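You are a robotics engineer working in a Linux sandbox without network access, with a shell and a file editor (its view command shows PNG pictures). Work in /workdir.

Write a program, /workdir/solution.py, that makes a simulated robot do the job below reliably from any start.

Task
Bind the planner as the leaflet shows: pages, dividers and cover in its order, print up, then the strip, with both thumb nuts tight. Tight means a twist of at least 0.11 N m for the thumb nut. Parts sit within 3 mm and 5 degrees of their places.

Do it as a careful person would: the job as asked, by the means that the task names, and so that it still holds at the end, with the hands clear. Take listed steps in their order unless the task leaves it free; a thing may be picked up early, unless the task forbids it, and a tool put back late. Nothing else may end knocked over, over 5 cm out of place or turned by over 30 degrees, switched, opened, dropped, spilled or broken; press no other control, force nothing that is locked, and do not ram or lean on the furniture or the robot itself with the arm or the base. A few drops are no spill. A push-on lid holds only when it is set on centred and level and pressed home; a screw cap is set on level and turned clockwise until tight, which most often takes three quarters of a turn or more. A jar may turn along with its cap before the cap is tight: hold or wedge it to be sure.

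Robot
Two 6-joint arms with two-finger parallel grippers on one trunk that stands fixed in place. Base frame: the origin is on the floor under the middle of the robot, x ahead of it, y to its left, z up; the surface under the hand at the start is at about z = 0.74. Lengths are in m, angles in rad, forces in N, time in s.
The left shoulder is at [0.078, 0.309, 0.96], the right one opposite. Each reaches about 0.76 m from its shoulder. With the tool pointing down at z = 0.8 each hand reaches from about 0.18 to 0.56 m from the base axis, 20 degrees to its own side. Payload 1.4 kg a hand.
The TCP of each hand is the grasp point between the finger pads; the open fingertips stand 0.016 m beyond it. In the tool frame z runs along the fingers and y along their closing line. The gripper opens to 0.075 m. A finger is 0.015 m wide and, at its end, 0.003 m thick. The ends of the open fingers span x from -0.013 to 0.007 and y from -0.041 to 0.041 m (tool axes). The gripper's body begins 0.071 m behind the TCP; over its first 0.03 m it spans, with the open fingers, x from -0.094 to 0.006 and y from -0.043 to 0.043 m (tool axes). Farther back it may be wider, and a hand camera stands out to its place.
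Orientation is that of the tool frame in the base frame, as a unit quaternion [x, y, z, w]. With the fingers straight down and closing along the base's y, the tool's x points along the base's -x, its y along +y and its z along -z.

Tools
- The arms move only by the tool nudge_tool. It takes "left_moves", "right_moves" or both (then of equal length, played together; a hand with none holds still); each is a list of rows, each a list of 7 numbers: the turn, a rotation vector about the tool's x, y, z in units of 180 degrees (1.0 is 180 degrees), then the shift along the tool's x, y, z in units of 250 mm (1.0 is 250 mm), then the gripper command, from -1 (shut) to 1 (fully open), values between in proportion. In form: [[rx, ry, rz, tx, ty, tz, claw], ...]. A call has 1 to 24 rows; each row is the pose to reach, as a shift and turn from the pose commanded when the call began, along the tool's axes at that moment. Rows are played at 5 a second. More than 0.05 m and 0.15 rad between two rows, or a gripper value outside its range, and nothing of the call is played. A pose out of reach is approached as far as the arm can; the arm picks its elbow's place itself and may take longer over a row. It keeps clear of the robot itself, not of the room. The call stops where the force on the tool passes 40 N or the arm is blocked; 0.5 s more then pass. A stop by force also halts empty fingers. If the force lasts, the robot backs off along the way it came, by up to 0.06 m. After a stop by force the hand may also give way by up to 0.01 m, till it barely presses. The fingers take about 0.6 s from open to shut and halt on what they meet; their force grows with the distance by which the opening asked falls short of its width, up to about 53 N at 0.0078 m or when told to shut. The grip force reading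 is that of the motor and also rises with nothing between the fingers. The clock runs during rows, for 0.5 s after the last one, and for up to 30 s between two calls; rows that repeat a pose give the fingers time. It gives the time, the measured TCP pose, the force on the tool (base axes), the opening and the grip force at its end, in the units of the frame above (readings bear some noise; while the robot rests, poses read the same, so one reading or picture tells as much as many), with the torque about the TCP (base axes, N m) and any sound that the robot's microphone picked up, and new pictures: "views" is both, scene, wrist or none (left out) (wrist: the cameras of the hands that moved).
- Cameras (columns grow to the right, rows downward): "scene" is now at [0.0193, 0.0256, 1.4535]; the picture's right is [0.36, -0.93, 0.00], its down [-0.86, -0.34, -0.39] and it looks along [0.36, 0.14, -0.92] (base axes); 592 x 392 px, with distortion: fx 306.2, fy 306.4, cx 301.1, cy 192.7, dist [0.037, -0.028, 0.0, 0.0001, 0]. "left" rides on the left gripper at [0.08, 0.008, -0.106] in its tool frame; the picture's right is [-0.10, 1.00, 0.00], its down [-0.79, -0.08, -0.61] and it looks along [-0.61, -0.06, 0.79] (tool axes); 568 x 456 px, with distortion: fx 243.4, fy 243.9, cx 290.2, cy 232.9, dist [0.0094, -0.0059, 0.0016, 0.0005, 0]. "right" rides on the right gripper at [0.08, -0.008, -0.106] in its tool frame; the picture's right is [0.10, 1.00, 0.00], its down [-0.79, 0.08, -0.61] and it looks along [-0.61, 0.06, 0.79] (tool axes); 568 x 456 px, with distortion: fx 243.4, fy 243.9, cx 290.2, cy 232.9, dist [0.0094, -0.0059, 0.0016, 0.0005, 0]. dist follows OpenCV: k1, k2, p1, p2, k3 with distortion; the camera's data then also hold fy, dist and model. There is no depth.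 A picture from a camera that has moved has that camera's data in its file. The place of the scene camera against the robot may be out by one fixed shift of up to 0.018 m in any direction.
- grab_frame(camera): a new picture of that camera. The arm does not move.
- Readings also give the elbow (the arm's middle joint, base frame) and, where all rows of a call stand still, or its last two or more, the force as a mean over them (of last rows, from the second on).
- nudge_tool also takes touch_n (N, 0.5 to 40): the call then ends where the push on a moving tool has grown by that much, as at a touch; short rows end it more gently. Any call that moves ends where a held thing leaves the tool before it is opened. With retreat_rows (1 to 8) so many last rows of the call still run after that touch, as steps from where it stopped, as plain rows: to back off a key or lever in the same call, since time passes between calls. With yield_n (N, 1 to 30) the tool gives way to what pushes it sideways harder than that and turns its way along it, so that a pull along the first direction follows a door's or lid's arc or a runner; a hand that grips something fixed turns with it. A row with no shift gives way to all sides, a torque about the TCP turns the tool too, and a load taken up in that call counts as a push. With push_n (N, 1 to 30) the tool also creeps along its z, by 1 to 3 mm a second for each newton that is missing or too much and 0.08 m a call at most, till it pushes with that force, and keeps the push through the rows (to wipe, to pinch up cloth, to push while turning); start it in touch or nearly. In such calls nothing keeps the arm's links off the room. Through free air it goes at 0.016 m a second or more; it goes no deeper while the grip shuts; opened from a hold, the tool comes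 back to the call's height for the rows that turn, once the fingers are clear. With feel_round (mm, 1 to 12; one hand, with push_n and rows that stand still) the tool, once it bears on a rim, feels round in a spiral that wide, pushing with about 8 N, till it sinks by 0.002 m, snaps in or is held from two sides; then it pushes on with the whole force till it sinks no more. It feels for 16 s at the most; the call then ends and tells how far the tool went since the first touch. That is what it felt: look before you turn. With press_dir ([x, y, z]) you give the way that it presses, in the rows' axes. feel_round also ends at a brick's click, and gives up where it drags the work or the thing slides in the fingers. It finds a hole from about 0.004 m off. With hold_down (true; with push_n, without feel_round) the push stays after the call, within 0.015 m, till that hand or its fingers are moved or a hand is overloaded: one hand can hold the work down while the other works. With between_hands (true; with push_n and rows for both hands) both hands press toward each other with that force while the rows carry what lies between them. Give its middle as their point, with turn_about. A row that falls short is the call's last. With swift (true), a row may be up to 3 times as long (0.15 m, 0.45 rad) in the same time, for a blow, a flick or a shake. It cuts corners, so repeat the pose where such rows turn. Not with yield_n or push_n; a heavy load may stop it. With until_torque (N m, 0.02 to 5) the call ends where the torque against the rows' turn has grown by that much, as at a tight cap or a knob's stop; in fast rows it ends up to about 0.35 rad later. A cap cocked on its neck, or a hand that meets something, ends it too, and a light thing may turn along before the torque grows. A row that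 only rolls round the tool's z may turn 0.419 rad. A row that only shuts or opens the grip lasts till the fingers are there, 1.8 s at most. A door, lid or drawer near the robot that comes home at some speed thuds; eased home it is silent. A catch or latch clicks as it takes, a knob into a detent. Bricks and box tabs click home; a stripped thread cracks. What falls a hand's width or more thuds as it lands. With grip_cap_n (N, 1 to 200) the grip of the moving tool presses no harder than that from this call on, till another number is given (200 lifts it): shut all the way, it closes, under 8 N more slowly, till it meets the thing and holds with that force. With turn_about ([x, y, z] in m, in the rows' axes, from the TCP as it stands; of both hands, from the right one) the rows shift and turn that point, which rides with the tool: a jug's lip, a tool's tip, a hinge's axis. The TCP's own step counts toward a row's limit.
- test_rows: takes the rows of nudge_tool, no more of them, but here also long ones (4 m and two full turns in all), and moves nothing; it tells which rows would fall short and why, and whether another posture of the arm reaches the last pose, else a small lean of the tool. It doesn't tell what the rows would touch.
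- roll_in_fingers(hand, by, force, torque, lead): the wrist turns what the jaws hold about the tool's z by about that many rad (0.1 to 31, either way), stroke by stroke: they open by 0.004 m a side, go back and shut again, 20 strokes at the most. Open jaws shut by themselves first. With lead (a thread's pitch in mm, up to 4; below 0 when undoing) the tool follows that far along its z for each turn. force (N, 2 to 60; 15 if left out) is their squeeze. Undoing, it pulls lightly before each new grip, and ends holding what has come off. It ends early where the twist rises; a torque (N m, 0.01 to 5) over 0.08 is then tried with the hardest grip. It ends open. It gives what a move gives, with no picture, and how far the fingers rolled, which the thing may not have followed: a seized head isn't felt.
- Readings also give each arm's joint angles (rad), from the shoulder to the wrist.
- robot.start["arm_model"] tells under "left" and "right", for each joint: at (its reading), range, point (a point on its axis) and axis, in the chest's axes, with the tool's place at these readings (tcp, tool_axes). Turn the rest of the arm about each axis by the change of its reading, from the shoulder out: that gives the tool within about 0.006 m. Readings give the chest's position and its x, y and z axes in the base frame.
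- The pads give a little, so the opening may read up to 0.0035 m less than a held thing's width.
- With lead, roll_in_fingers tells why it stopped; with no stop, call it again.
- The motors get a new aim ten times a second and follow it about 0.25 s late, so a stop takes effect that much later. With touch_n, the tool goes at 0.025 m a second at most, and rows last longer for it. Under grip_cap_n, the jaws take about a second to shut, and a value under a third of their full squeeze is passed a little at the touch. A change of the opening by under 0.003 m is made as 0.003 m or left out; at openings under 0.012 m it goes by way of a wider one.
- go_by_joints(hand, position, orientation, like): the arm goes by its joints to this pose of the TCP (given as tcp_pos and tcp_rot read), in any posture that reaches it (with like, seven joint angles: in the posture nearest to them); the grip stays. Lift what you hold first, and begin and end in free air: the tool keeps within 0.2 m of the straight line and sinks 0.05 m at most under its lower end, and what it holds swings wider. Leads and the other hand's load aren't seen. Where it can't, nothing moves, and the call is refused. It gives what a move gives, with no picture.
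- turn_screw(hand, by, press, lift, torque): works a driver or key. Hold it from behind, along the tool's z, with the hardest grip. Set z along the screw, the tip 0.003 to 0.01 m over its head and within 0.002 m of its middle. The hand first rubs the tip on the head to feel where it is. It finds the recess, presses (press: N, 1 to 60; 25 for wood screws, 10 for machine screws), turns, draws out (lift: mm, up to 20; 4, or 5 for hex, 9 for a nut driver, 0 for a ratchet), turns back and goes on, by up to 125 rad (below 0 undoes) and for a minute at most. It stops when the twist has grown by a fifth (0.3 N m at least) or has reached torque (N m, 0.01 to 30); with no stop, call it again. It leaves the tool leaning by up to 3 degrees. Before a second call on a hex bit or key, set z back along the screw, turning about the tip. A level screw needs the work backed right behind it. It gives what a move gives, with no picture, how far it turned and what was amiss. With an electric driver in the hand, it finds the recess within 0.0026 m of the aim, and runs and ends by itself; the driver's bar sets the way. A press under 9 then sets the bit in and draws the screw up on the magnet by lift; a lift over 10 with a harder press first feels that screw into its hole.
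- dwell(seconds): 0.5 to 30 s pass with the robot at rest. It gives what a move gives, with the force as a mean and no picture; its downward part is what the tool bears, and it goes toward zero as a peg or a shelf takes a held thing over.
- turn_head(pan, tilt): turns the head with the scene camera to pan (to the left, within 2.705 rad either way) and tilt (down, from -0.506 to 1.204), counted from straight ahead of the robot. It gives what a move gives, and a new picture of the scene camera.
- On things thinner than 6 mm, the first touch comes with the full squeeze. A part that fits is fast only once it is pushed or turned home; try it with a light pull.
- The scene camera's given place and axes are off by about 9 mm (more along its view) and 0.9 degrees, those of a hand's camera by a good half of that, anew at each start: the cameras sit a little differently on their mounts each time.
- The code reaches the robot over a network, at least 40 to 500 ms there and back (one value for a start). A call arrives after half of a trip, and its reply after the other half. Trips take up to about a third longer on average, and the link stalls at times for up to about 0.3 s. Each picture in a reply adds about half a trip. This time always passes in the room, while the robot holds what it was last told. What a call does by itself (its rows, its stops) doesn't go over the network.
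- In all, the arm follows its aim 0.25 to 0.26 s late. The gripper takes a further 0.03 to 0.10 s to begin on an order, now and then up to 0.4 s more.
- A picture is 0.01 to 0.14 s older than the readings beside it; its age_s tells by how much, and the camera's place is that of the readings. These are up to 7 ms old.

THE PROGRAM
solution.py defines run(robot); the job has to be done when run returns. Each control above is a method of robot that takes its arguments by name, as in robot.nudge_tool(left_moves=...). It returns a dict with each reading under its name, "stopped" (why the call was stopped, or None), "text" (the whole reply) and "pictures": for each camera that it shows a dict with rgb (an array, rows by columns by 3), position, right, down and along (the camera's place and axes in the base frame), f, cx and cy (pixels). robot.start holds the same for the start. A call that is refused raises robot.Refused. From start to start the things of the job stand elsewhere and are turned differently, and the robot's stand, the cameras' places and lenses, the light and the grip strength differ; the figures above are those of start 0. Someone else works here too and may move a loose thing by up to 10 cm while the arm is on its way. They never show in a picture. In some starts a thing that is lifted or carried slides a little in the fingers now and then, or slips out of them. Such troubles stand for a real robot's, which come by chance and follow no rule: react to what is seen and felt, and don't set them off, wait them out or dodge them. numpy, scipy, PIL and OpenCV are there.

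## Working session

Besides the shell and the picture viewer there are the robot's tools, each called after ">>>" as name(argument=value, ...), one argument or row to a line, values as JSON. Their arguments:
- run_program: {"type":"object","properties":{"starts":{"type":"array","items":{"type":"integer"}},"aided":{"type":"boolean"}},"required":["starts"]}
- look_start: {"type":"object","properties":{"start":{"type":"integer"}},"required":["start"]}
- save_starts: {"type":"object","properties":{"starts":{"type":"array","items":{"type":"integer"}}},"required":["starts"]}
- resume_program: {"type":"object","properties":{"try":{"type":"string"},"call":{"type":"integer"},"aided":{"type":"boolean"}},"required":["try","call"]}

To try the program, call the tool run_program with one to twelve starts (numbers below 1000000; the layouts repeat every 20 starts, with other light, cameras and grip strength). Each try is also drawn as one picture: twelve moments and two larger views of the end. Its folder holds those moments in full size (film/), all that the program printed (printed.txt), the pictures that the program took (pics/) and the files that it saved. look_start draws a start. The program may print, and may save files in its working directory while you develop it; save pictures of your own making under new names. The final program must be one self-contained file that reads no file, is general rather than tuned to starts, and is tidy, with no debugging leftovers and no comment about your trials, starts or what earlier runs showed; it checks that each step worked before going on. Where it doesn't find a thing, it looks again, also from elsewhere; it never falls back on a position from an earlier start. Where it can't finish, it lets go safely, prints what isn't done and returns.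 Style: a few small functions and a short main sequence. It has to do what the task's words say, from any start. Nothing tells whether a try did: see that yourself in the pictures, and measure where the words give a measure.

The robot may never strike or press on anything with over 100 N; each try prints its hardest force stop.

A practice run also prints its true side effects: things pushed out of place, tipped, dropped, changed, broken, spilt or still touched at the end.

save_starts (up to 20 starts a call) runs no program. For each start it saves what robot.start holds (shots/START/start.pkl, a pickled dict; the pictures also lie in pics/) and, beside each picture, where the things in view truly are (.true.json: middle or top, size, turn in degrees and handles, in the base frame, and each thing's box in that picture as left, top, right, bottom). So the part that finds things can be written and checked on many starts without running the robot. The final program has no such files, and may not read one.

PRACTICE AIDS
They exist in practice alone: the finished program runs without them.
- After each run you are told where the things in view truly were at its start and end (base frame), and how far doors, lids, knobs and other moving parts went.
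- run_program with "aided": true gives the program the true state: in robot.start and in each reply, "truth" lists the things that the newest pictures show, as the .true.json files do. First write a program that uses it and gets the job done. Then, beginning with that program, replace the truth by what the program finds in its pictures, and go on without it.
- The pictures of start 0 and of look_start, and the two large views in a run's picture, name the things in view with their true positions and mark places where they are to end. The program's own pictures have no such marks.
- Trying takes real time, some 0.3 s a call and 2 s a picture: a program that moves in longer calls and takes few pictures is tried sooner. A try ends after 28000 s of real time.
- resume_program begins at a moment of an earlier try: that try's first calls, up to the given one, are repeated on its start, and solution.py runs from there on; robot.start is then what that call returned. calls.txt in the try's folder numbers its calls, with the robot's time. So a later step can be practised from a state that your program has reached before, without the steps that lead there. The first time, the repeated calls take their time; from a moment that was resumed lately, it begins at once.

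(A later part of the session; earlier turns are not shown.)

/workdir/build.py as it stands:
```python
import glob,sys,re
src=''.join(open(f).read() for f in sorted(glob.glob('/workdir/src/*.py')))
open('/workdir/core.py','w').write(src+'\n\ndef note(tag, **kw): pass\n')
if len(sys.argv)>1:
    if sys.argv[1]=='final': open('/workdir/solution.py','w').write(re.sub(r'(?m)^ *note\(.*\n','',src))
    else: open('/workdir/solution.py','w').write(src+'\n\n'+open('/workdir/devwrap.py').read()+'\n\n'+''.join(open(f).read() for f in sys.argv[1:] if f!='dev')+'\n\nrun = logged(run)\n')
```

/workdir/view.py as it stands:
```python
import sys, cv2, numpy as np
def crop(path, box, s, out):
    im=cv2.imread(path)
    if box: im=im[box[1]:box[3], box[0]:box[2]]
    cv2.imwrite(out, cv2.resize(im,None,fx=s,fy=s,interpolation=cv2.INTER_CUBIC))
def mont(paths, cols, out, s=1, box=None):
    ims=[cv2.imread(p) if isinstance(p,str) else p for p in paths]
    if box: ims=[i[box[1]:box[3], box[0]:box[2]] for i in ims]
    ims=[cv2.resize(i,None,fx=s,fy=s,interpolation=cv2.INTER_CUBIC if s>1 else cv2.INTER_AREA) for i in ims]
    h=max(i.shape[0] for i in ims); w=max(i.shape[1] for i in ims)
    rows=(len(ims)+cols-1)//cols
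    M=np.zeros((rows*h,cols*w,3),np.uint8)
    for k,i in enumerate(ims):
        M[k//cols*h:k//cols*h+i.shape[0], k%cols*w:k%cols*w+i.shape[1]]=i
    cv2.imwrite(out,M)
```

```bash
cd /workdir && cat src/50_plan.py src/60_handle.py
```

```text
# ---------------------------------------------------------------- planning

def grasps(part, threading):
    """Ways to hold the part, as (awkwardness, hand's pose in the part's frame with the fingertips at its top face)."""
    if part.round:
        return [(0.1 * abs(pitch), flat(0, 0, 0.006 * np.sin(abs(pitch)), yaw) @ pointing(0, pitch))
                for yaw in np.radians(range(0, 360, 15)) for pitch in ([0] if threading else [0, -0.15, 0.2, 0.4, 0.55])]
    ways = list(itertools.product((0.022, 0.0, -0.022), (0.26, 0.14, 0.4, 0.0), [0]))
    if not threading:
        leans = [s * lean for lean in (0.05, 0.09, 0.12, 0.15, 0.21, 0.27) if lean * part.width < 0.009 for s in (1, -1)]
        ways += itertools.product([0.025], (0.14, 0.26, 0.4, 0.52, 0.65), [0] + leans)
    return [(0.15 * abs(pitch - 0.26) + abs(nearer - 0.022) + 0.3 * abs(lean) + (80 * lean * part.width) ** 2,
             flat(0, 0, 0, flip) @ frame((-nearer, 0, 0.006 * np.sin(pitch))) @ pointing(0, pitch, lean))
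            for nearer, pitch, lean in ways for flip in (0, np.pi)]


def grasp_depth(bench, part):
    """How far below the part's top face the fingertips go, unless the table stops them."""
    if part.on_posts:
        return bench.level(part) - TABLE + 0.003
    return part.thick + (0.001 if 0.004 < part.thick < 0.01 else 0.004)


def obstacles(bench, part):
    return [other for other in bench.loose() if other is not part] + ([] if part.on_posts else [bench.planner()])


def crowding(bench, part, hand):
    """A demerit for open fingers that would come down on a tray's rim or on something beside a nut."""
    if not part.round:
        return 0
    tips = [(x, s * y, 0) for x in np.linspace(-0.014, 0.006, 5) for y in (0.015, 0.019, 0.023) for s in (1, -1)]
    points = apply(hand, tips)
    gaps = [abs(beyond(tray, tray.pose, points) + 0.003) - 0.003 for tray in bench.trays]
    gaps += [beyond(other, other.pose, points) for other in obstacles(bench, part)]
    return 30 * np.clip(0.008 - np.min(gaps, 0), 0, 0.012).mean()


def holds(bench, part, pose, threading):
    """The arms and grasps that can take the part from that pose, as (ease, awkwardness, arm, grasp)."""
    low = raised(pose, -grasp_depth(bench, part))
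    options = [(arm.ease(low @ grasp), cost, arm, grasp) for cost, grasp in grasps(part, threading) for arm in bench.arms]
    options = [(ease, cost + crowding(bench, part, low @ grasp), arm, grasp)
               for ease, cost, arm, grasp in options if ease > ENOUGH]
    return sorted(options, key=lambda option: option[1] - option[0])


def best_hold(part, options, goal):
    """Of the holds, the best (merit, arm, grasp) that also reaches the goal; without one, the arm is None."""
    best = (-np.inf, None, None)
    for ease, cost, arm, grasp in options:
        if ease - cost > best[0]:
            ease = min(ease, arm.ease(arm.placing(part, goal, grasp)))
            if ease > ENOUGH and ease - cost > best[0]:
                best = (ease - cost, arm, grasp)
    return best


def over_posts(bench, part, planner=None):
    """The part's pose with its holes on the posts and its underside at their tips."""
    top = bench.top()
    return (top.pose if planner is None else planner) @ frame(
        (part.post, top.hole_y - part.hole_y, POST_TOP - bench.level(top) + part.thick))


def clearance(bench, part, pose, trays=True):
    """How far the part at that pose would be from everything else."""
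    points = apply(pose, rim(part)[0][::4])
    return min(beyond(other, other.pose, points).min() for other in bench.trays * trays + obstacles(bench, part))


def table_spots(bench, part, yaws):
    """Free poses for the part on the cloth between the trays, each with a demerit for being cramped."""
    middle = (bench.trays[0].pose[:3, 3] + bench.trays[1].pose[:3, 3]) / 2
    poses = [flat(middle[0] + x, middle[1] + y, part.pose[2, 3], yaw) for x in np.arange(-0.09, 0.1, 0.03)
             for y in np.arange(-0.12, 0.13, 0.03) for yaw in ([0] if part.round else yaws)]
    spots = [(clearance(bench, part, pose), pose) for pose in poses]
    return [(4 * max(0, 0.04 - free), pose) for free, pose in spots if free > 0.015]


def work_pose(bench):
    """Where the planner should lie so that the arms can bring as much as possible straight to its posts."""
    top = bench.top()
    options = {part: holds(bench, part, part.pose, True) for part in bench.loose() if not part.round}
    options = {part: ways for part, ways in options.items() if ways}

    def merit(demerit, pose):
        sheets = [max(best_hold(part, ways, over_posts(bench, part, pose))[0], -0.1) for part, ways in options.items()]
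        posts = [max(min(arm.room(frame(post) @ pointing(arm.polar(post)[0] + roll)) for roll in (-0.7, 0.7))
                     for arm in bench.arms) for post in apply(levelled(pose, POST_TOP), holes(top)) - (0.015, 0, 0)]
        return np.mean(sheets or 0) + 0.3 * min(sheets or [0]) + min(min(posts), 0.15) - demerit

    here = (2 * max(0, 0.02 - clearance(bench, top, top.pose)) - (0.04 if top is bench.bound[0] else 0.25), top.pose)
    return max([here] + table_spots(bench, top, np.radians(range(0, 360, 15))), key=lambda spot: merit(*spot))[1]


def stopover(bench, part, goal, threading):
    """A free pose on the way, to which one hold brings the part and from which another reaches the goal."""
    if part.round:
        spots = [(0.12, levelled(pose, TRAY + part.thick)) for pose in bench.vacant[:6]]
    else:
        spots = [(0, levelled(pose, RAILS + part.thick) @ flip) for pose in bench.vacant * (not part.on_posts)
                 for flip in (np.eye(4), HALF_TURN)]
    spots = [(demerit, pose) for demerit, pose in spots if clearance(bench, part, pose, trays=False) > 0.012]
    spots += [(0.1 + demerit, levelled(pose, part.pose[2, 3] if part.on_posts else TABLE + part.thick))
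              for demerit, pose in table_spots(bench, part, np.radians(range(0, 360, 30)))]
    first = holds(bench, part, part.pose, False)
    second = [hold for hold in holds(bench, part, goal, threading) if best_hold(part, [hold], goal)[1] is not None]
    best = (-np.inf, None)
    for demerit, pose in sorted(spots, key=lambda spot: spot[0]):
        if (merit := best_hold(part, first, pose)[0] - demerit) + AMPLE > best[0]:
            best = max(best, (merit + best_hold(part, second, pose)[0], pose), key=lambda spot: spot[0])
    if best[1] is None:
        raise Missing(f"the {part.name} is out of reach")
    return best[1]


# ---------------------------------------------------------------- handling

def sight(picture, part, radius=0.0):
    """Measures the resting part afresh."""
    pose = part.pose
    if radius:
        _, found = find_shapes(picture, part, pose[:2, 3], radius, pose[2, 3])[0]
        pose = same_way_round(found, pose) @ inverse(levelled(pose)) @ pose
    pose, share = fit_part(picture, part, pose, spreads(0.01, 0.004, 0.01, 0.05), reaches=(12, 6, 3))
    note('sight', name=part.name, share=share, pose=pose, was=part.pose)
    if share < 0.55:
        raise Trouble(f"could not make out the {part.name}")
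    part.pose = pose if tilt_of(pose) > 0.05 else flat(*pose[:3, 3], yaw_of(part.pose if part.round else pose))


def holds_load(arm):
    return arm.load is not None and abs(arm.opening - arm.load.width) < 0.0045


def check_hold(arm):
    if not holds_load(arm):
        raise Trouble(f"lost hold of the {arm.load.name}")


def reach_around(bench, arm, part, grasp):
    """Lowers the open fingers on both sides of the part till they are deep enough or stand on the table."""
    depth, push = grasp_depth(bench, part), 0.0
    for _ in range(5):
        arm.move(raised(part.pose @ grasp, -depth - push), step=0.008, learn=0)
        if part.round:
            part.pose = raised(part.pose, arm.hand[2, 3] - (part.pose @ grasp)[2, 3] + part.thick + 0.002)
        sight(arm.look(), part)
        miss = apply(inverse(part.pose), arm.hand[:3, 3]) - grasp[:3, 3]
        note('grasp', name=part.name, miss=miss, depth=depth)
        if abs(miss[:2]).max() > (0.003 if part.round else 0.004):
            arm.move(raised(part.pose @ grasp, 0.008))
            push = 0.0
        elif -miss[2] > depth - 0.002:
            return arm.relax() if -miss[2] > depth - 0.0005 else None
        elif push and -miss[2] > 0.7 * part.thick - 0.001:
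            return None
        else:
            push += min(depth + miss[2], 0.004)
    raise Trouble(f"could not get the fingers round the {part.name}")


def pick_up(bench, arm, part, grasp):
    """Takes hold of the part, looking again at each stage of the way down."""
    bench.use(arm).claw = min(OPEN, part.width + (0.011 if part.round else 0.02))
    for height, radius in ((0.045, 0.03), (0.008, 0)):
        if arm.room(raised(part.pose @ grasp, height)) < 0 or not arm.travel(raised(part.pose @ grasp, height)):
            raise Trouble(f"could not reach the {part.name}")
        sight(arm.look(), part, radius)
    reach_around(bench, arm, part, grasp)
    held = inverse(arm.hand) @ part.pose
    held[1, 3] = 0
    arm.grip(0.0, grip_cap_n=FULL_GRIP if part.round else 10)
    note('gripped', name=part.name, opening=arm.opening)
    arm.load, arm.grasp = part, inverse(held)
    check_hold(arm)


def holding(arm, pose):
    """The hand's pose that brings its load to that pose."""
    return arm.placing(arm.load, pose, arm.grasp)


def carry(arm, pose):
    reached = arm.travel(holding(arm, pose), step=0.025)
    check_hold(arm)
    if not reached:
        raise Trouble(f"was stopped while carrying the {arm.load.name}")


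def measure_load(arm):
    """Measures how the part sits in the hand. Gives the picture, with the part masked."""
    part, picture = arm.load, arm.look()
    check_hold(arm)
    pose, share = fit_part(picture, part, arm.carried, spreads(0.004, 0.004, 0.08, 0.04), reaches=(16, 10, 6, 3))
    note('load', name=part.name, share=share, slip=numbers_of(inverse(arm.carried) @ pose))
    if share < 0.55:
        raise Trouble(f"could not make out the {part.name} in the hand")
    arm.grasp = inverse(pose) @ arm.hand
    picture.hide(box(pose, part), 2)
    return picture


def rise(arm):
    arm.move(raised(arm.hand, max(0.01, CLEAR + 0.005 - arm.hand[2, 3])), step=0.012)


def let_go(arm):
    """Opens the hand a little and draws it straight up."""
    arm.grip(min(OPEN, arm.opening + 0.013))
    arm.load = None
    rise(arm)


def set_down(arm, pose):
    """Lays the held part down at that pose."""
    carry(arm, raised(pose, 0.012))
    arm.move(holding(arm, raised(pose, -0.003)), step=0.005, learn=0)
    arm.load.pose = pose
    let_go(arm)


def shift(bench, part, goal):
    """Moves the part to the goal with one hold."""
    _, arm, grasp = best_hold(part, holds(bench, part, part.pose, False), goal)
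    if arm is None:
        raise Trouble(f"found no way to move the {part.name}")
    pick_up(bench, arm, part, grasp)
    set_down(arm, goal)
    locate(bench, part, arm)


def hold_for(bench, part, goal, threading):
    """The arm and grasp that take the part to the goal, after laying it down elsewhere first if need be."""
    for _ in range(3):
        _, arm, grasp = best_hold(part, holds(bench, part, part.pose, threading), goal)
        if arm is not None:
            return arm, grasp
        shift(bench, part, stopover(bench, part, goal, threading))
    raise Trouble(f"found no way to reach the {part.name}")


def settle_planner(bench):
    """Moves the planner to where both arms can work on it, unless it lies well."""
    top = bench.top()
    locate(bench, top)
    goal = work_pose(bench)
    note('work', pose=goal, was=top.pose)
    if goal is not top.pose and top.name != "strip":
        hold_for(bench, top, goal, False)
        shift(bench, top, goal)


# ---------------------------------------------------------------- binding

def measure_planner(bench, arm, part, grasp):
    """Measures the planner with the empty hand, from where it is going to hold the part over the posts."""
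    def hover(height):
        return arm.placing(part, raised(over_posts(bench, part), height - part.thick), grasp)

    bench.use(arm).claw = OPEN
    arm.travel(hover(0.04))
    try:
        sight(arm.look(), bench.top(), 0.03)
    except Trouble:
        settle_planner(bench)
        raise
    arm.home_in(hover(0.001))
    sight(arm.look(), bench.top())


def misses_posts(bench, arm, planner):
    """From one picture: how far each hole's lower mouth is from its post's tip, in the planner's axes."""
    picture, top, part = measure_load(arm), bench.top(), arm.load
    pose, share = fit_part(picture, top, planner, spreads(0.0007, 0.0003, 0.001, 0.002), reaches=(4,))
    note('planner', share=share, moved=numbers_of(inverse(planner) @ pose))
    top.pose = levelled(pose) if share > 0.5 else planner
    misses = apply(inverse(over_posts(bench, part)) @ arm.carried, holes(part)) - holes(part)
    note('misses', misses=misses)
    return misses


def line_up(bench, arm, planner):
    """Brings the held part's holes just over the posts."""
    carry(arm, raised(over_posts(bench, arm.load, planner), 0.018))
    misses_posts(bench, arm, planner)
    for tries in range(7):
        arm.home_in(holding(arm, raised(over_posts(bench, arm.load), 0.002)))
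        if np.linalg.norm(misses_posts(bench, arm, planner)[:, :2], axis=1).max() < 0.0007 + 0.0002 * tries:
            return


def thread(bench, arm):
    """Slides the held sheet down the posts and lets go of it just over the others."""
    part, planner = arm.load, bench.top().pose
    for _ in range(3):
        line_up(bench, arm, planner)
        arm.move(raised(arm.hand, -0.009), step=0.005, learn=0)
        if misses_posts(bench, arm, planner)[:, 2].max() < -0.003:
            break
        arm.move(raised(arm.hand, 0.018), step=0.008, hold=1)
    else:
        raise Trouble(f"could not get the {part.name} on the posts")
    seat = raised(over_posts(bench, part), bench.level(bench.top()) - POST_TOP)
    arm.move(holding(arm, raised(seat, max(-arm.grasp[2, 3] - part.thick + 0.001, 0.002))), step=0.006, learn=0)
    if misses_posts(bench, arm, planner)[:, 2].max() > -0.004:
        raise Trouble(f"could not slide the {part.name} down the posts")
    if part.pose[2, 3] - part.thick > RAILS - 0.006:
        bench.vacant.append(part.pose)
    part.pose = seat
    let_go(arm)


def check_seat(arm, part):
    """Sees that the sheet lies flat where it was let go."""
    for _ in range(3):
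        pose, share = fit_part(arm.look(), part, part.pose, spreads(0.005, 0.004, 0.03, 0.05))
        miss = numbers_of(inverse(part.pose) @ pose)
        note('seat', name=part.name, share=share, miss=miss)
        if share > 0.55 and (abs(miss) < spreads(0.012, 0.004, 0.05, 0.15)).all():
            part.pose = levelled(pose)
            return
        arm.move(raised(arm.hand, 0.02))
    raise Trouble(f"could not seat the {part.name}")


def fetch(bench, part):
    """Finds the part and takes it in a way that suits the posts. Gives the arm."""
    locate(bench, part)
    if part.round or beyond(PLANNER, bench.planner().pose, apply(part.pose, rim(part)[0])).min() < 0:
        shift(bench, part, stopover(bench, part, over_posts(bench, part), True))
    arm, grasp = hold_for(bench, part, over_posts(bench, part), True)
    measure_planner(bench, arm, part, grasp)
    pick_up(bench, arm, part, grasp)
    return arm


def bind(bench, part):
    """Puts one sheet on the posts."""
    arm = fetch(bench, part)
    thread(bench, arm)
    check_seat(arm, part)
    part.on_posts = True
    bench.bound.append(part)
```

```bash
cd /workdir && cat src/70_nuts.py src/80_main.py; cat devwrap.py; cat tr.py
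```

```text
# ---------------------------------------------------------------- nuts

SINK, PITCH, GRIP_DEPTH = 0.0027, 0.0008, 0.011
FREE_RUN = 2 * np.pi * (POST_TOP - SINK - TABLE - 0.040) / PITCH
RUN_DOWN, NIP_UP = dict(push_n=14, until_torque=0.1), dict(push_n=26, until_torque=0.24)


def place_on_post(bench, nut):
    """Notes where the nut sits on its post after the turns that it has had."""
    nut.pose = raised(over_posts(bench, nut), -SINK - PITCH * min(nut.turned, FREE_RUN) / (2 * np.pi))


def stroke_for(bench, arm, spot, firm):
    """The hand's poses along the longest clockwise stroke in reach; in a firm one the fingertips stay over the strip."""
    def fits(hand):
        return arm.ease(hand) > ENOUGH and (not firm or abs(np.sin(yaw_of(hand) - yaw_of(bench.top().pose))) > 0.5)

    hands = [frame(spot) @ pointing(arm.polar(spot)[0] + roll) for roll in np.arange(1.7, -1.71, -0.1)]
    return max((list(run) for fit, run in itertools.groupby(hands, fits) if fit), key=len, default=[])


def twist(arm, nut, angle, effort, drag=(0, 0, 0)):
    """Turns the held nut on, pressing the planner to the table so that it stays. Tells whether the nut resisted."""
    arm.play([arm.aim] * 5, push_n=effort["push_n"])
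    start = arm.hand
    if arm.move(frame(drag) @ start @ flat(0, 0, 0, angle), hold=0, **effort):
        note('twisted', torque=arm.reply[arm.side + '_torque'][2], force=arm.reply[arm.side + '_finger_force'])
        arm.rest()
    nut.turned += (yaw_of(start) - yaw_of(arm.hand) + 1) % (2 * np.pi) - 1
    note('twist', angle=angle, turned=nut.turned, sunk=1e3 * (start - arm.hand)[2, 3], stopped=arm.stopped[:60])
    return "torque" in arm.stopped


def comes_off(bench, arm):
    """Pulls lightly at the held nut. Tells whether the planner stays behind."""
    def see():
        picture = arm.look()
        picture.hide(box(arm.carried, arm.load), 2)
        pose, share = fit_part(picture, strip, strip.pose, spreads(0.004, 0.006, 0.05, 0.05))
        return picture, apply(pose, (arm.load.post, 0, 0)), levelled(pose, strip.pose[2, 3]), share

    strip, start = bench.top(), arm.hand
    before, post, _, _ = see()
    arm.move(raised(start, 0.016), step=0.005, learn=0)
    after, post_now, pose, share = see()
    stayed, hung = (np.linalg.norm(after.project(post_now) - picture.project(post)) for picture in (after, before))
    note('pull', share=share, stayed=stayed, hung=hung)
    if share > 0.5 and stayed < hung:
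        strip.pose = pose
        return True
    arm.move(start, step=0.005, learn=0)
    return False


def set_on(bench, arm):
    """Starts the held nut on its post's thread, makes sure that it has caught, and lets go."""
    nut = arm.load
    for _ in range(3):
        line_up(bench, arm, bench.top().pose)
        arm.move(raised(arm.hand, -0.006), step=0.004, learn=0)
        free = [wrap(yaw_of(arm.hand) - yaw_of(hand)) for hand in stroke_for(bench, arm, arm.hand[:3, 3], False)]
        nut.turned = 0.0
        twist(arm, nut, min(1.0, max(free + [0])), RUN_DOWN)
        if not comes_off(bench, arm):
            nut.on_posts = True
            place_on_post(bench, nut)
            return let_go(arm)
    raise Trouble("could not start the thumb nut on its post")


def sight_nut(bench, arm, nut):
    """Measures the nut on its post, and with it the planner."""
    picture, strip = arm.look(), bench.top()
    sight(picture, nut, 0.025)
    strip.pose = flat(*nut.pose[:2, 3], strip.pose[2, 3], yaw_of(strip.pose)) @ frame((-nut.post, 0, 0))
    picture.hide(box(nut.pose, nut))
    pose, share = fit_part(picture, strip, strip.pose, spreads(0.01, 0.001, 0.002, 0.2))
    note('strip', share=share, pose=pose)
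    if share > 0.45:
        strip.pose = levelled(pose)


def stroke(bench, arm, nut, firm, home):
    """Takes the nut afresh for one stroke, and steers the creeping planner back home. Tells whether it resisted."""
    def plan():
        hands = stroke_for(bench, arm, raised(nut.pose, -GRIP_DEPTH)[:3, 3], firm)
        if len(hands) < 6:
            raise Trouble("had no room to turn the thumb nut")
        return hands[0], 0.1 * (len(hands) - 1)

    bench.use(arm).claw = 0.045
    arm.travel(raised(plan()[0], 0.02))
    sight_nut(bench, arm, nut)
    start, angle = plan()
    for tries in range(5):
        arm.home_in(frame(raised(nut.pose, -GRIP_DEPTH)[:3, 3], start[:3, :3]))
        sight(arm.look(), nut)
        miss = apply(inverse(arm.hand), nut.pose[:3, 3]) + (0, 0, GRIP_DEPTH)
        note('around', miss=miss)
        if abs(miss).max() < 0.0022 + 0.0006 * tries:
            break
    else:
        raise Trouble("could not get the fingers round the thumb nut")
    arm.grip(0.0, grip_cap_n=FULL_GRIP)
    if abs(arm.opening - nut.width) > 0.003:
        raise Trouble("missed the thumb nut")
    drag = np.clip(0.4 * (home - nut.pose)[:3, 3] * (1, 1, 0), -0.004, 0.004)
    resisted = twist(arm, nut, angle, NIP_UP if firm else RUN_DOWN, drag)
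    let_go(arm)
    return resisted


def find_on_post(bench, nut):
    """Finds the planner again, and sees whether the nut still sits on its post."""
    locate(bench, bench.top())
    place_on_post(bench, nut)
    expected = nut.pose
    nut.on_posts = inspect(bench, nut, expected) and apart(nut.pose, expected) < 0.02


def screw(bench, arm, nut, firm, limit):
    """Gives the nut strokes till it has turned that far or has resisted two in a row. Tells whether it has."""
    stops, home = 0, nut.pose
    while stops < 2 and nut.turned < limit:
        stops = (stops + 1) * stroke(bench, arm, nut, firm, home)
    return stops == 2


def fasten(bench, nut):
    """Puts the nut on unless it is, runs it down and nips it up."""
    if nut.on_posts:
        find_on_post(bench, nut)
    if not nut.on_posts:
        set_on(bench, fetch(bench, nut))
    note('state', bench=bench)
    arm = max(bench.arms, key=lambda a: sum(len(stroke_for(bench, a, nut.pose[:3, 3], firm)) for firm in (False, True)))
    screw(bench, arm, nut, False, FREE_RUN - 3)
    note('state', bench=bench)
    nut.tight = screw(bench, arm, nut, True, FREE_RUN + 16)
    if not nut.tight:
        raise Missing("a thumb nut does not get tight")


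# ---------------------------------------------------------------- the job

def recover(bench):
    """After a mishap: lays back what is still held and lifts the open hands."""
    for arm in bench.arms:
        if holds_load(arm):
            rise(arm)
            try:
                set_down(arm, arm.load.pose)
            except Trouble as trouble:
                print(trouble)
        if arm.load is not None:
            arm.load.pose = levelled(arm.carried, arm.load.pose[2, 3])
        if arm.load is not None or arm.hand[2, 3] < CLEAR:
            let_go(arm)
        arm.claw = OPEN


def insist(bench, step, *parts):
    """Does the step, and starts it afresh if something goes wrong."""
    for _ in range(6):
        try:
            return step(bench, *parts)
        except Trouble as trouble:
            print(f"Trying again: {trouble}.")
            note('trouble', name=str(trouble))
            recover(bench)
    raise Missing("a step failed again and again")


def run(robot):
    bench = Bench(robot)
    try:
        take_stock(bench)
        insist(bench, settle_planner)
        for part in bench.sheets:
            note('state', bench=bench)
            insist(bench, bind, part)
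        for nut in bench.nuts + bench.nuts[:1]:
            note('state', bench=bench)
            insist(bench, fasten, nut)
        print("The planner is bound and both thumb nuts are tight.")
    except Missing as missing:
        recover(bench)
        undone = [part.name for part in bench.sheets if not part.on_posts] + [n.name for n in bench.nuts if not n.tight]
        print(f"Gave up because {missing}. Not done: {', '.join(undone) or 'the last check'}.")
    note('state', bench=bench)
    for arm in bench.arms:
        arm.park()
import sys as _sys, pickle as _pickle, traceback as _tb, time as _time
np.set_printoptions(precision=4, suppress=True, linewidth=170)
LOG = []
def _strip(r):
    r = dict(r)
    if r.get('pictures'):
        r['pictures'] = {c: dict(p, rgb=cv2.imencode('.png', p['rgb'])[1]) for c, p in r['pictures'].items()}
    return r
def _state(b):
    return dict(arms=[dict({k: v for k, v in vars(a).items() if k not in ('robot', 'chain', 'reply', 'load')}, held=None if a.load is None else (b.bound[:1] + b.sheets + b.nuts).index(a.load)) for a in b.arms],
                parts=[vars(p) for p in b.bound[:1] + b.sheets + b.nuts], trays=[vars(t) for t in b.trays], vacant=b.vacant)
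def note(tag, **kw):
    if 'bench' in kw: kw['bench'] = _state(kw['bench'])
    LOG.append(dict(call='note', tag=tag, kw=_pickle.loads(_pickle.dumps(kw)), r={}))
def restore(robot, st):
    st0 = dict(robot.start); pics = {}
    for side in ('left', 'right'):
        r = robot.grab_frame(camera=side); pics[side] = r['pictures'][side]
    st0['pictures'] = pics
    if 'arm_model' not in st0: print('no arm_model', list(st0))
    robot.start = st0
    b = Bench(robot)
    for a, d in zip(b.arms, st['arms']):
        for k in ('offsets', 'base', 'white', 'eye', 'trim'): setattr(a, k, d.get(k, getattr(a, k)))
        a.claw = min(OPEN, a.opening)
        if d.get('held') is not None: a.load, a.grasp, a.claw = (b.bound[:1] + b.sheets + b.nuts)[d['held']], d['grasp'], 0.0
    for p, d in zip(b.bound[:1] + b.sheets + b.nuts, st['parts']): vars(p).update(d)
    b.bound += [p for p in b.sheets if p.on_posts]
    b.trays = [Part(**t) for t in st['trays']]; b.vacant = st['vacant']
    return b
class _Proxy:
    def __init__(s, robot):
        s._r = robot; s.start = robot.start; s.Refused = robot.Refused; s.truth = {}
        s._see(robot.start)
    def _see(s, r):
        for t in r.get('truth') or []:
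            s.truth[t['name']] = t
    def __getattr__(s, name):
        f = getattr(s._r, name)
        def call(**kw):
            try:
                r = f(**kw)
            except s.Refused as e:
                LOG.append(dict(call=name, kw=kw, r={}, refused=str(e))); raise
            s._see(r)
            LOG.append(dict(call=name, kw=kw, r=_strip(r)))
            return r
        return call
def logged(main):
    def run(robot):
        t0 = _time.process_time()
        try:
            main(_Proxy(robot))
        except Exception:
            _e = _sys.exc_info(); print(" > ".join(f"{f.name}:{f.lineno}" for f in _tb.extract_tb(_e[2])[1:]), repr(_e[1]))
        print('calls', sum(e['call'] != 'note' for e in LOG), 'cpu %.0f' % (_time.process_time() - t0))
        if type(robot).__name__ != 'Replay':
            _pickle.dump((_strip(robot.start), LOG), open('log.pkl', 'wb'))
    return run
def true_pose(t):
    return flat(t['centre'][0], t['centre'][1], t['foot_top_z'][1], np.radians(t['yaw']))
_look = Arm.look
def _noted_look(self):
    p = _look(self)
    LOG[-1]['view'] = dict(pose=p.pose, white=self.white, hand=self.hand, opening=self.opening, side=self.side)
    return p
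Arm.look = _noted_look
def tell(robot, tag, arm=None):
    r = robot.grab_frame(camera=arm.side if arm else 'scene')
    print(tag, ' | '.join('%s %s %s yaw %d tilt %d' % (t['name'][-5:], t['centre'][:2], t['foot_top_z'], t['yaw'], t['tilt']) for t in r['truth']
                     if ('nut' in t['name'] and t['centre'][2] > 0.77) or 'strip' in t['name']),
          *([np.round(arm.reply[arm.side + '_wrist_force'], 1), np.round(arm.reply[arm.side + '_torque'], 2), 'z %.1f' % (arm.hand[2, 3] * 1e3), 'j6 %.2f' % arm.joints[5]] if arm else []))
def say(tag, r):
    print(tag, r['stopped'], '|', ' '.join(l for l in r['text'].split('\n') if not l.startswith(('left_', 'right_', 'chest', 'head')))[:420])
# trace of a run: python3 tr.py RUN [from_call [to_call]] [tags]
import sys,lg,numpy as np
from core import *
np.set_printoptions(precision=1, suppress=True, linewidth=200)
def P(p): return '(%.0f %.0f %.1f %.0fd)'%(p[0,3]*1e3,p[1,3]*1e3,(p[2,3]-.74)*1e3,np.degrees(yaw_of(p)))
def fmt(k,v):
    if k in('bench','eye','hand'): return ''
    if isinstance(v,np.ndarray): return f'{k}='+(P(v) if v.shape==(4,4) else ' '.join('%.1f'%x for x in v.ravel()*1e3))
    if isinstance(v,list): return f'{k}='+' '.join(P(x) if isinstance(x,np.ndarray) else '%.2f'%x[0] if isinstance(x,tuple) else str(x) for x in v[:4])
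    if isinstance(v,(float,np.floating)): return f'{k}=%.3g'%v
    return f'{v}' if k in('name','side') else f'{k}={v}'
def trace(run,a=0,b=10**6,tags=None):
    st,log=lg.load(run,False); n=0; npic=0
    for e in log:
        if e['call']!='note':
            n+=1; r=e['r']; npic+=len(r.get('pictures') or {})
            if a<=n<=b and 'torque' not in (r.get('stopped') or '') and (r.get('stopped') or e.get('refused') or 'out of reach' in r.get('text','') or e['call'] not in('nudge_tool','grab_frame','go_by_joints')):
                print(n,e['call'],'!!',r.get('stopped'),e.get('refused',''),r.get('text','')[:200].replace('\n',' '))
        elif a<=n<=b and (e['tag'] in tags if tags else e['tag'] not in('cal',)):
            extra=''
            if e['tag'] in('twist','seton'):
                i=next(k for k,f in enumerate(log) if f is e)
                T=next((f['r']['truth'] for f in (log[i:] if e['tag']=='twist' else log[i::-1]) if f['r'].get('pictures') and f['r'].get('truth')),[])
                S=[t for t in T if t['name']=='binding strip']
                extra=' || '+' '.join('%s z%.0f rel %.0f'%(t['centre'][:2],t['foot_top_z'][0]*1e3,(t['yaw']-S[0]['yaw'])%360) for t in T if 'nut' in t['name'] and t['centre'][2]>.77 and S)+(' strip %.0f'%S[0]['yaw'] if S else '')
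            print(f'{n}#{npic-1}',e['tag'],' '.join(fmt(k,v) for k,v in e['kw'].items())+extra)
if __name__=='__main__':
    nums=[int(x) for x in sys.argv[2:] if x.isdigit()]; tags=[x for x in sys.argv[2:] if not x.isdigit()]
    trace(sys.argv[1],*nums,tags=tags)
```

```bash
cd /workdir && python3 build.py; ls runs | tail -14; cat pv.py nv.py rp.py t28.py lg.py; python3 tr.py 037_start21 pull trouble twist | tail -40
```

```text
035_start17
036_start0
037_start20
037_start21
037_start23
037_start24
037_start26
037_start27
037_start29
037_start31
037_start32
037_start34
037_start36
037_start39
# python3 pv.py RUN:idx RUN:idx ... -> v/b.png
import sys,lg
from view import mont
ims=[]; cache={}
for a in sys.argv[1:]:
    run,idx=a.split(':')
    if run not in cache: cache[run]=lg.pics(lg.load(run,False)[1])
    for i in idx.split(','): t,c,p=cache[run][int(i)]; ims.append(lg.lab(f'{run} #{i} {c}',p))
mont(ims,4 if len(ims)>6 else 3,'v/b.png',.75 if len(ims)>6 else 1)
# zoomed nut views: python3 nv.py RUN:i,j ...
from rp import *
import sys
ims=[]
for a in sys.argv[1:]:
  run,idx=a.split(':')
  for i in idx.split(','):
    q=pic(run,int(i))
    n=[f for f in q.notes if f['tag']=='sight' and f['kw']['name']=='thumb nut']
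    p=part_named(run,'thumb nut')
    if n:
        k=n[0]['kw']; u=q.project(k['pose'][:3,3]); u=np.clip(u,60,390)
        ims.append(cv2.resize(overlay(q,[(p,k['pose'])],4,box=(u[0]-55,u[1]-45,u[0]+55,u[1]+55)),(440,400)))
    else: ims.append(cv2.resize(overlay(q,[]),(440,400)))
mont(ims,4,'v/b.png',1)
# rebuild Pictures of a run: pic(run, idx) ; overlay(picture, part, pose)
from core import *; import core, lg
from view import mont
np.set_printoptions(precision=3, suppress=True, linewidth=180)
_c={}
class R:
    Refused=ValueError
    def go_by_joints(s,**k): raise ValueError
def load(run):
    if run not in _c:
        st,log=lg.load(run,False); rb=R(); rb.start=st
        if 'left' not in (st.get('pictures') or {}) or 'right' not in st['pictures']: st['pictures']={c:p for e in log[:2] for c,p in e['r']['pictures'].items()}
        b=Bench(rb); A={a.side:a for a in b.arms}; P=[]
        states=[e for e in log if e.get('tag')=='state']
        if states:
            for a,d in zip(b.arms,states[0]['kw']['bench']['arms']):
                for k in ('offsets','base','white','eye'): setattr(a,k,d[k])
        for i,e in enumerate(log):
            if e['call']=='note': continue
            for a in b.arms:
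                if a.side+'_tcp_pos' in e['r']: a.read(e['r'])
            for c,p in (e['r'].get('pictures') or {}).items():
                a=A.get(c)
                v=e.get('view') or (a and dict(pose=a.hand@a.eye,white=a.white,hand=a.hand,opening=a.opening,side=c))
                notes=[]
                for f in log[i+1:]:
                    if f['call']!='note': break
                    notes.append(f)
                P.append((p,v,notes,e['r'].get('truth')))
        _c[run]=(b,P,log)
    return _c[run]
def pic(run,i):
    p,v,notes,truth=load(run)[1][i]
    if p['rgb'].ndim<3: p['rgb']=cv2.imdecode(p['rgb'],1)
    q=Picture(p,v['pose'],v['white'])
    for c in (finger_corners(1,v['opening']),finger_corners(-1,v['opening']),PALM): q.hide(apply(v['hand'],c))
    q.notes=notes; q.hand=v['hand']; q.truth=truth; q.tag=f'{run} #{i}'
    return q
def part_named(run,name,on_posts=False):
    b=load(run)[0]; p=[p for p in b.bound+b.sheets+b.nuts if p.name==name][0]; p.on_posts=on_posts or name=='back cover'; return p
def overlay(q,items,s=1,image=None,box=None):
    im=np.uint8(np.clip(q.rgb[...,::-1] if image is None else np.dstack([image*255]*3),0,255))
    im=cv2.resize(im,None,fx=s,fy=s,interpolation=cv2.INTER_CUBIC)
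    for (part,pose),col in zip(items,[(0,0,255),(255,255,0),(0,255,0),(255,0,255)]):
        pts=np.vstack([rim(part)[0]]+([] if part.round else [hole_rims(part)[0]]))
        for u in q.project(apply(pose,pts)): cv2.circle(im,tuple(np.int32(((u+.5)*s-.5)*16)),int(8*s**.5),col,-1,cv2.LINE_AA,4)
    if box: im=im[int(box[1]*s):int(box[3]*s),int(box[0]*s):int(box[2]*s)].copy()
    cv2.putText(im,q.tag,(5,16),0,.5,(0,0,255),1)
    return im
def replay_sight(run,i,k=0):
    q=pic(run,i); n=[f for f in q.notes if f['tag']=='sight'][k]['kw']; p=part_named(run,n['name'])
    return [overlay(q,[(p,n['was']),(p,n['pose'])]),overlay(q,[],image=q.likeness(p.tint))]
if __name__=='__main__':
    import sys
    ims=[]
    for a in sys.argv[1:]:
        run,idx=a.split(':')
        for i in idx.split(','): ims+=replay_sight(run,int(i))
    mont(ims,4,'v/b.png',.75)
from rp import *
import sys
ims=[]
for a in sys.argv[1:]:
    run,idx=a.split(':')
    for i in idx.split(','):
        q=pic(run,int(i)); n=[f for f in q.notes if f['tag']=='sight'][0]['kw']; p=part_named(run,n['name'],True)
        u=q.project(n['pose'][:3,3]); u=np.clip(u,(130,130),(438,326))
        ims.append(overlay(q,[(p,n['pose'])],3,box=(u[0]-130,u[1]-130,u[0]+130,u[1]+130)))
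mont(ims,2,'v/b.png',1)
import sys,pickle,glob,cv2,numpy as np
from view import mont
def undo(r):
    for p in (r.get('pictures') or {}).values():
        if p['rgb'].ndim<3: p['rgb']=cv2.imdecode(p['rgb'],1)
    return r
def rundir(run): return glob.glob(f'/workdir/runs/{run}*')[0]
def load(run,decode=True):
    st,log=pickle.load(open(rundir(run)+'/log.pkl','rb'))
    undo(st)
    if decode:
        for e in log: undo(e['r'])
    return st,log
def pics(log):
    out=[];tag='';n=0
    for e in log:
        tag=e.get('tag',tag)
        if e.get('call')!='note': n+=1
        out+=[(f'{n} {tag}',c,p) for c,p in (e['r'].get('pictures') or {}).items()]
    return out
def lab(t,p):
    if p['rgb'].ndim<3: p['rgb']=cv2.imdecode(p['rgb'],1)
    im=p['rgb'][...,::-1].copy(); cv2.putText(im,str(t),(5,20),0,0.6,(0,0,255),2); return im
if __name__=='__main__':
    st,log=load(sys.argv[1],False); P=list(enumerate(pics(log)))
    if len(sys.argv)>2:
        if sys.argv[2]=='l':
            for i,(t,c,p) in P: print(i,t,c)
            sys.exit()
        P=eval('P[%s]'%sys.argv[2]) if ':' in sys.argv[2] else [P[int(i)] for i in sys.argv[2].split(',') if int(i)<len(P)]
    mont([lab(f'#{i} {t}',p) for i,(t,c,p) in P],4 if len(P)>9 else 3,'/workdir/v/b.png',0.75 if len(P)>9 else 1)
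405#151 twist angle=1 turned=0.996 sunk=-0.547 stopped= || [0.366, 0.108] z787 rel 156 strip -117
408#153 pull share=0.924 stayed=5.83 hung=13.9
420#156 twist angle=1 turned=0.994 sunk=-0.521 stopped= || [0.366, 0.108] z787 rel 156 strip -117
423#158 pull share=0.912 stayed=3.43 hung=10.8
435#161 twist angle=1 turned=0.991 sunk=-0.45 stopped= || [0.366, 0.108] z787 rel 157 strip -117
438#163 pull share=0.926 stayed=1.45 hung=7.44
438#163 trouble could not start the thumb nut on its post
487#178 twist angle=1 turned=0.99 sunk=-0.435 stopped= || [0.366, 0.107] z787 rel 141 strip -117
490#180 pull share=0.942 stayed=3.87 hung=11
502#183 twist angle=1 turned=0.99 sunk=-1.04 stopped= || [0.367, 0.107] z787 rel 142 strip -117
505#185 pull share=0.925 stayed=4.42 hung=12.7
520#189 twist angle=1 turned=0.996 sunk=-0.689 stopped= || [0.368, 0.106] z787 rel 141 strip -117
523#191 pull share=0.924 stayed=0.0735 hung=9.49
523#191 trouble could not start the thumb nut on its post
573#206 twist angle=1 turned=0.99 sunk=-0.512 stopped= || [0.367, 0.108] z787 rel 134 strip -117
576#208 pull share=0.97 stayed=3.12 hung=12.7
588#211 twist angle=1 turned=0.995 sunk=-0.632 stopped= || [0.368, 0.107] z787 rel 134 strip -117
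591#213 pull share=0.94 stayed=5.1 hung=14.1
603#216 twist angle=1 turned=0.992 sunk=-0.52 stopped= || [0.369, 0.106] z787 rel 134 strip -117
606#218 pull share=0.955 stayed=3.45 hung=11.7
606#218 trouble could not start the thumb nut on its post
658#234 twist angle=1 turned=0.99 sunk=-0.762 stopped= || [0.369, 0.108] z787 rel 126 strip -117
661#236 pull share=0.896 stayed=5.86 hung=14.5
673#239 twist angle=1 turned=0.993 sunk=-0.543 stopped= || [0.369, 0.106] z787 rel 126 strip -117
676#241 pull share=0.955 stayed=0.477 hung=9.84
685#243 twist angle=1 turned=0.433 sunk=-1.41 stopped=stopped in row 8 (left hand): the torque grew by the amount  || [0.37, 0.108] z785 rel 157 strip -116
688#245 pull share=0.976 stayed=4.54 hung=8.09
688#245 trouble could not start the thumb nut on its post
782#282 trouble could not make out the strip
821#295 twist angle=1 turned=0.993 sunk=-0.335 stopped= || [0.493, 0.234] z784 rel 103 [0.492, 0.236] z798 rel 228 strip -81
824#297 pull share=0.964 stayed=1.73 hung=10.4
833#299 twist angle=1 turned=0.596 sunk=-2.49 stopped=stopped in row 9 (left hand): the torque grew by the amount  || [0.493, 0.234] z784 rel 67 [0.492, 0.233] z798 rel 251 strip -81
836#301 pull share=0.886 stayed=1.1 hung=10
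848#304 twist angle=1 turned=0.99 sunk=-0.934 stopped= || [0.493, 0.233] z784 rel 13 [0.493, 0.235] z798 rel 228 strip -81
851#306 pull share=0.964 stayed=0.758 hung=7.93
851#306 trouble could not start the thumb nut on its post
```

```bash
cd /workdir && python3 tr.py 037_start21 340 440; python3 tr.py 037_start21 676 800 | cut -c1-200
```

```text
342#130 load strip share=0.956 slip=0.1 0.0 0.0 -1.9 -1.4 1.1
342#130 planner share=0.859 moved=-0.7 -0.1 -0.2 0.0 -0.2 -0.4
342#130 misses misses=1.3 0.4 1.5 1.3 0.6 1.7
345#131 load strip share=0.978 slip=-0.2 0.0 0.1 5.2 -1.8 1.4
345#131 planner share=0.871 moved=-0.7 -0.3 -0.1 -0.0 -0.2 -0.4
345#131 misses misses=-0.5 0.1 0.5 -0.5 0.8 0.6
347#132 load strip share=0.9 slip=-0.0 -0.0 -0.0 -2.0 -2.3 -0.2
347#132 planner share=0.804 moved=0.1 -0.1 0.0 0.0 -0.0 -0.5
347#132 misses misses=-0.4 -0.7 -7.6 -0.4 -0.1 -6.9
349#133 load strip share=0.844 slip=-0.1 0.1 -0.0 -2.5 1.0 1.4
349#133 planner share=0.809 moved=-0.1 -0.2 0.0 -0.0 -0.1 -0.6
349#133 misses misses=-0.7 0.1 -10.3 -0.7 0.5 -10.2
352#134 seat strip share=0.908 miss=1.1 -0.9 2.0 1.2 -25.0 3.0
352#134 state 
356#135 inspect thumb nut left hint=(352 33 15.5 -0d) found=(353 29 15.5 0d)
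359#136 sight thumb nut share=0.915 pose=(351 30 15.5 -0d) was=(353 29 15.5 0d)
361#137 sight thumb nut share=1 pose=(351 30 15.5 0d) was=(351 30 15.5 0d)
363#138 sight thumb nut share=1 pose=(350 29 15.8 0d) was=(351 30 15.8 0d)
363#138 grasp thumb nut miss=0.4 1.1 -15.5 depth=0.0175
365#139 sight thumb nut share=1 pose=(350 29 15.8 0d) was=(350 29 15.8 0d)
365#139 grasp thumb nut miss=0.4 1.1 -15.5 depth=0.0175
366#139 gripped thumb nut opening=0.0188
373#140 inspect thumb nut left hint=(467 90 13.5 0d) found=(470 90 15.5 0d)
375#141 sight strip share=0.804 pose=(392 153 40.0 63d) was=(394 165 45.7 63d)
378#142 sight strip share=0.969 pose=(392 154 40.3 63d) was=(392 153 40.0 63d)
380#143 sight thumb nut share=1 pose=(469 91 15.5 0d) was=(470 90 15.5 0d)
382#144 sight thumb nut share=1 pose=(469 91 15.5 -0d) was=(469 91 15.5 0d)
384#145 sight thumb nut share=1 pose=(467 91 14.6 0d) was=(469 91 14.6 0d)
384#145 grasp thumb nut miss=1.1 0.0 -15.5 depth=0.0175
386#146 sight thumb nut share=1 pose=(468 90 15.2 0d) was=(467 91 15.2 0d)
386#146 grasp thumb nut miss=1.1 -0.1 -15.5 depth=0.0175
387#146 gripped thumb nut opening=0.0188
389#147 load thumb nut share=1 slip=-0.0 -0.1 -0.0 -0.0 0.0 0.0
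389#147 planner share=0.889 moved=0.7 -0.2 0.1 0.0 -0.1 0.1
389#147 misses misses=-0.7 -0.7 16.4
392#148 load thumb nut share=1 slip=0.0 -0.0 0.0 -0.0 0.0 0.0
392#148 planner share=0.918 moved=-0.1 1.0 -0.4 0.0 0.2 0.3
392#148 misses misses=1.1 -1.6 3.7
395#149 load thumb nut share=1 slip=-0.0 0.1 -0.0 -0.0 0.0 0.0
395#149 planner share=0.921 moved=-0.3 0.2 -0.1 0.0 0.1 0.3
395#149 misses misses=0.3 2.0 1.4
398#150 load thumb nut share=0.974 slip=-0.0 -0.1 -0.0 -0.0 0.0 0.0
398#150 planner share=0.928 moved=-0.0 0.2 0.1 0.0 -0.1 -0.0
398#150 misses misses=-0.1 -1.2 3.3
401#151 load thumb nut share=1 slip=0.0 0.1 -0.0 -0.0 0.0 0.0
401#151 planner share=0.927 moved=-0.2 0.3 -0.0 0.0 0.0 0.2
401#151 misses misses=-0.4 -0.9 2.5
404#151 twisted torque=0.08 force=51.6
405#151 twist angle=1 turned=0.996 sunk=-0.547 stopped= || [0.366, 0.108] z787 rel 156 strip -117
408#153 pull share=0.924 stayed=5.83 hung=13.9
410#154 load thumb nut share=1 slip=-0.0 -0.0 -0.0 -0.0 0.0 0.0
410#154 planner share=0.899 moved=-0.2 0.8 -0.0 0.0 -0.1 -0.9
410#154 misses misses=0.5 0.4 16.6
413#155 load thumb nut share=0.999 slip=0.1 -0.1 0.0 -0.0 -0.0 0.0
413#155 planner share=0.887 moved=-0.3 1.1 -0.1 0.0 -0.1 -0.8
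413#155 misses misses=0.1 -1.4 2.9
416#156 load thumb nut share=1 slip=-0.0 0.1 -0.0 -0.0 0.0 -0.0
416#156 planner share=0.874 moved=-0.1 0.8 -0.1 0.0 -0.1 -0.8
416#156 misses misses=-0.1 0.1 1.8
419#156 twisted torque=0.04 force=51.6
420#156 twist angle=1 turned=0.994 sunk=-0.521 stopped= || [0.366, 0.108] z787 rel 156 strip -117
423#158 pull share=0.912 stayed=3.43 hung=10.8
425#159 load thumb nut share=1 slip=0.0 -0.0 -0.0 -0.0 0.0 0.0
425#159 planner share=0.74 moved=-0.4 1.8 -0.4 0.0 0.0 -0.7
425#159 misses misses=0.2 -0.6 18.1
428#160 load thumb nut share=1 slip=0.0 0.0 -0.0 0.0 0.0 0.0
428#160 planner share=0.758 moved=-0.5 1.2 -0.0 0.0 -0.2 -0.8
428#160 misses misses=0.7 -0.4 2.1
431#161 load thumb nut share=1 slip=0.0 -0.0 -0.0 -0.0 0.0 0.0
431#161 planner share=0.821 moved=-0.6 1.2 -0.1 0.0 -0.1 -0.7
431#161 misses misses=0.1 0.4 1.8
434#161 twisted torque=0.08 force=52.5
435#161 twist angle=1 turned=0.991 sunk=-0.45 stopped= || [0.366, 0.108] z787 rel 157 strip -117
438#163 pull share=0.926 stayed=1.45 hung=7.44
438#163 trouble could not start the thumb nut on its post
676#241 pull share=0.955 stayed=0.477 hung=9.84
678#242 load thumb nut share=1 slip=0.0 0.0 -0.0 -0.0 0.0 -0.0
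678#242 planner share=0.92 moved=0.2 0.4 0.0 0.0 -0.2 -0.8
678#242 misses misses=0.3 -0.8 17.2
681#243 load thumb nut share=0.972 slip=0.0 0.1 -0.0 0.0 0.0 0.0
681#243 planner share=0.918 moved=0.0 0.7 0.1 0.0 -0.2 -0.7
681#243 misses misses=-0.1 -0.3 3.5
685#243 twist angle=1 turned=0.433 sunk=-1.41 stopped=stopped in row 8 (left hand): the torque grew by the amount  || [0.37, 0.108] z785 rel 157 strip -116
688#245 pull share=0.976 stayed=4.54 hung=8.09
688#245 trouble could not start the thumb nut on its post
695#246 inspect thumb nut left hint=(495 240 13.9 0d) found=
712#254 hints thumb nut found=0.33 0.64 0.41 0.65
714#255 inspect thumb nut right hint=(528 -25 15.5 0d) found=
717#256 inspect thumb nut left hint=(500 365 15.5 0d) found=
734#264 hints thumb nut found=0.32 0.46 0.51 0.70
736#265 inspect thumb nut right hint=(530 -20 15.5 0d) found=(527 -25 15.5 -0d)
738#266 sight thumb nut share=0.705 pose=(526 -21 15.5 -0d) was=(527 -25 15.5 -0d)
740#267 sight thumb nut share=0.75 pose=(526 -19 15.5 -0d) was=(526 -21 15.5 -0d)
742#268 sight thumb nut share=0.898 pose=(525 -26 18.4 -0d) was=(526 -19 18.3 -0d)
742#268 grasp thumb nut miss=-0.0 7.0 -15.5 depth=0.0175
745#269 sight thumb nut share=0.905 pose=(526 -28 18.9 0d) was=(525 -26 18.8 -0d)
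745#269 grasp thumb nut miss=-3.3 0.6 -15.5 depth=0.0175
748#270 sight thumb nut share=0.879 pose=(526 -28 20.2 -0d) was=(526 -28 20.2 -0d)
748#270 grasp thumb nut miss=-2.7 -1.8 -15.5 depth=0.0175
749#270 gripped thumb nut opening=0.019
756#271 inspect thumb nut right hint=(467 90 13.5 0d) found=(472 93 15.5 0d)
760#272 sight strip share=0.0816 pose=(422 148 40.2 -8d) was=(395 155 40.3 63d)
762#273 inspect strip left hint=(395 155 40.3 63d) found=
779#281 hints strip found=0.46 0.41 0.52 0.43
782#282 inspect strip left hint=(487 286 45.4 96d) found=(488 287 44.5 97d) (480 328 49.4 97d)
782#282 work pose=(488 287 44.5 97d) was=(488 287 44.5 97d)
782#282 trouble could not make out the strip
784#283 inspect thumb nut left hint=(472 93 15.5 0d) found=(468 83 15.5 -0d)
786#284 sight thumb nut share=1 pose=(468 83 15.5 0d) was=(468 83 15.5 -0d)
788#285 sight thumb nut share=1 pose=(468 83 15.5 -0d) was=(468 83 15.5 -0d)
790#286 sight thumb nut share=0.984 pose=(468 83 16.1 0d) was=(468 83 16.1 -0d)
790#286 grasp thumb nut miss=-1.9 1.7 -15.5 depth=0.0175
792#287 sight thumb nut share=1 pose=(468 83 16.3 -0d) was=(468 83 16.3 -0d)
792#287 grasp thumb nut miss=-1.5 1.0 -15.5 depth=0.0175
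793#287 gripped thumb nut opening=0.0188
800#288 inspect thumb nut left hint=(377 60 13.5 0d) found=(378 60 15.5 0d)
```

```bash
cd /workdir && cat runs/037_start21/printed.txt | head -30; ls runs/037_start21; rm -f v/b.png; python3 pv.py 037_start21:148,149,150,151,152,153,243,244,245,246,247,248
```

```text
Trying again: could not start the thumb nut on its post.
Trying again: could not start the thumb nut on its post.
Trying again: could not start the thumb nut on its post.
Trying again: could not start the thumb nut on its post.
Trying again: could not make out the strip.
Trying again: could not start the thumb nut on its post.
Gave up because a step failed again and again. Not done: thumb nut, thumb nut.
calls 857 cpu 346
calls.txt
film
film.png
log.pkl
pics
printed.txt
solution.py
```

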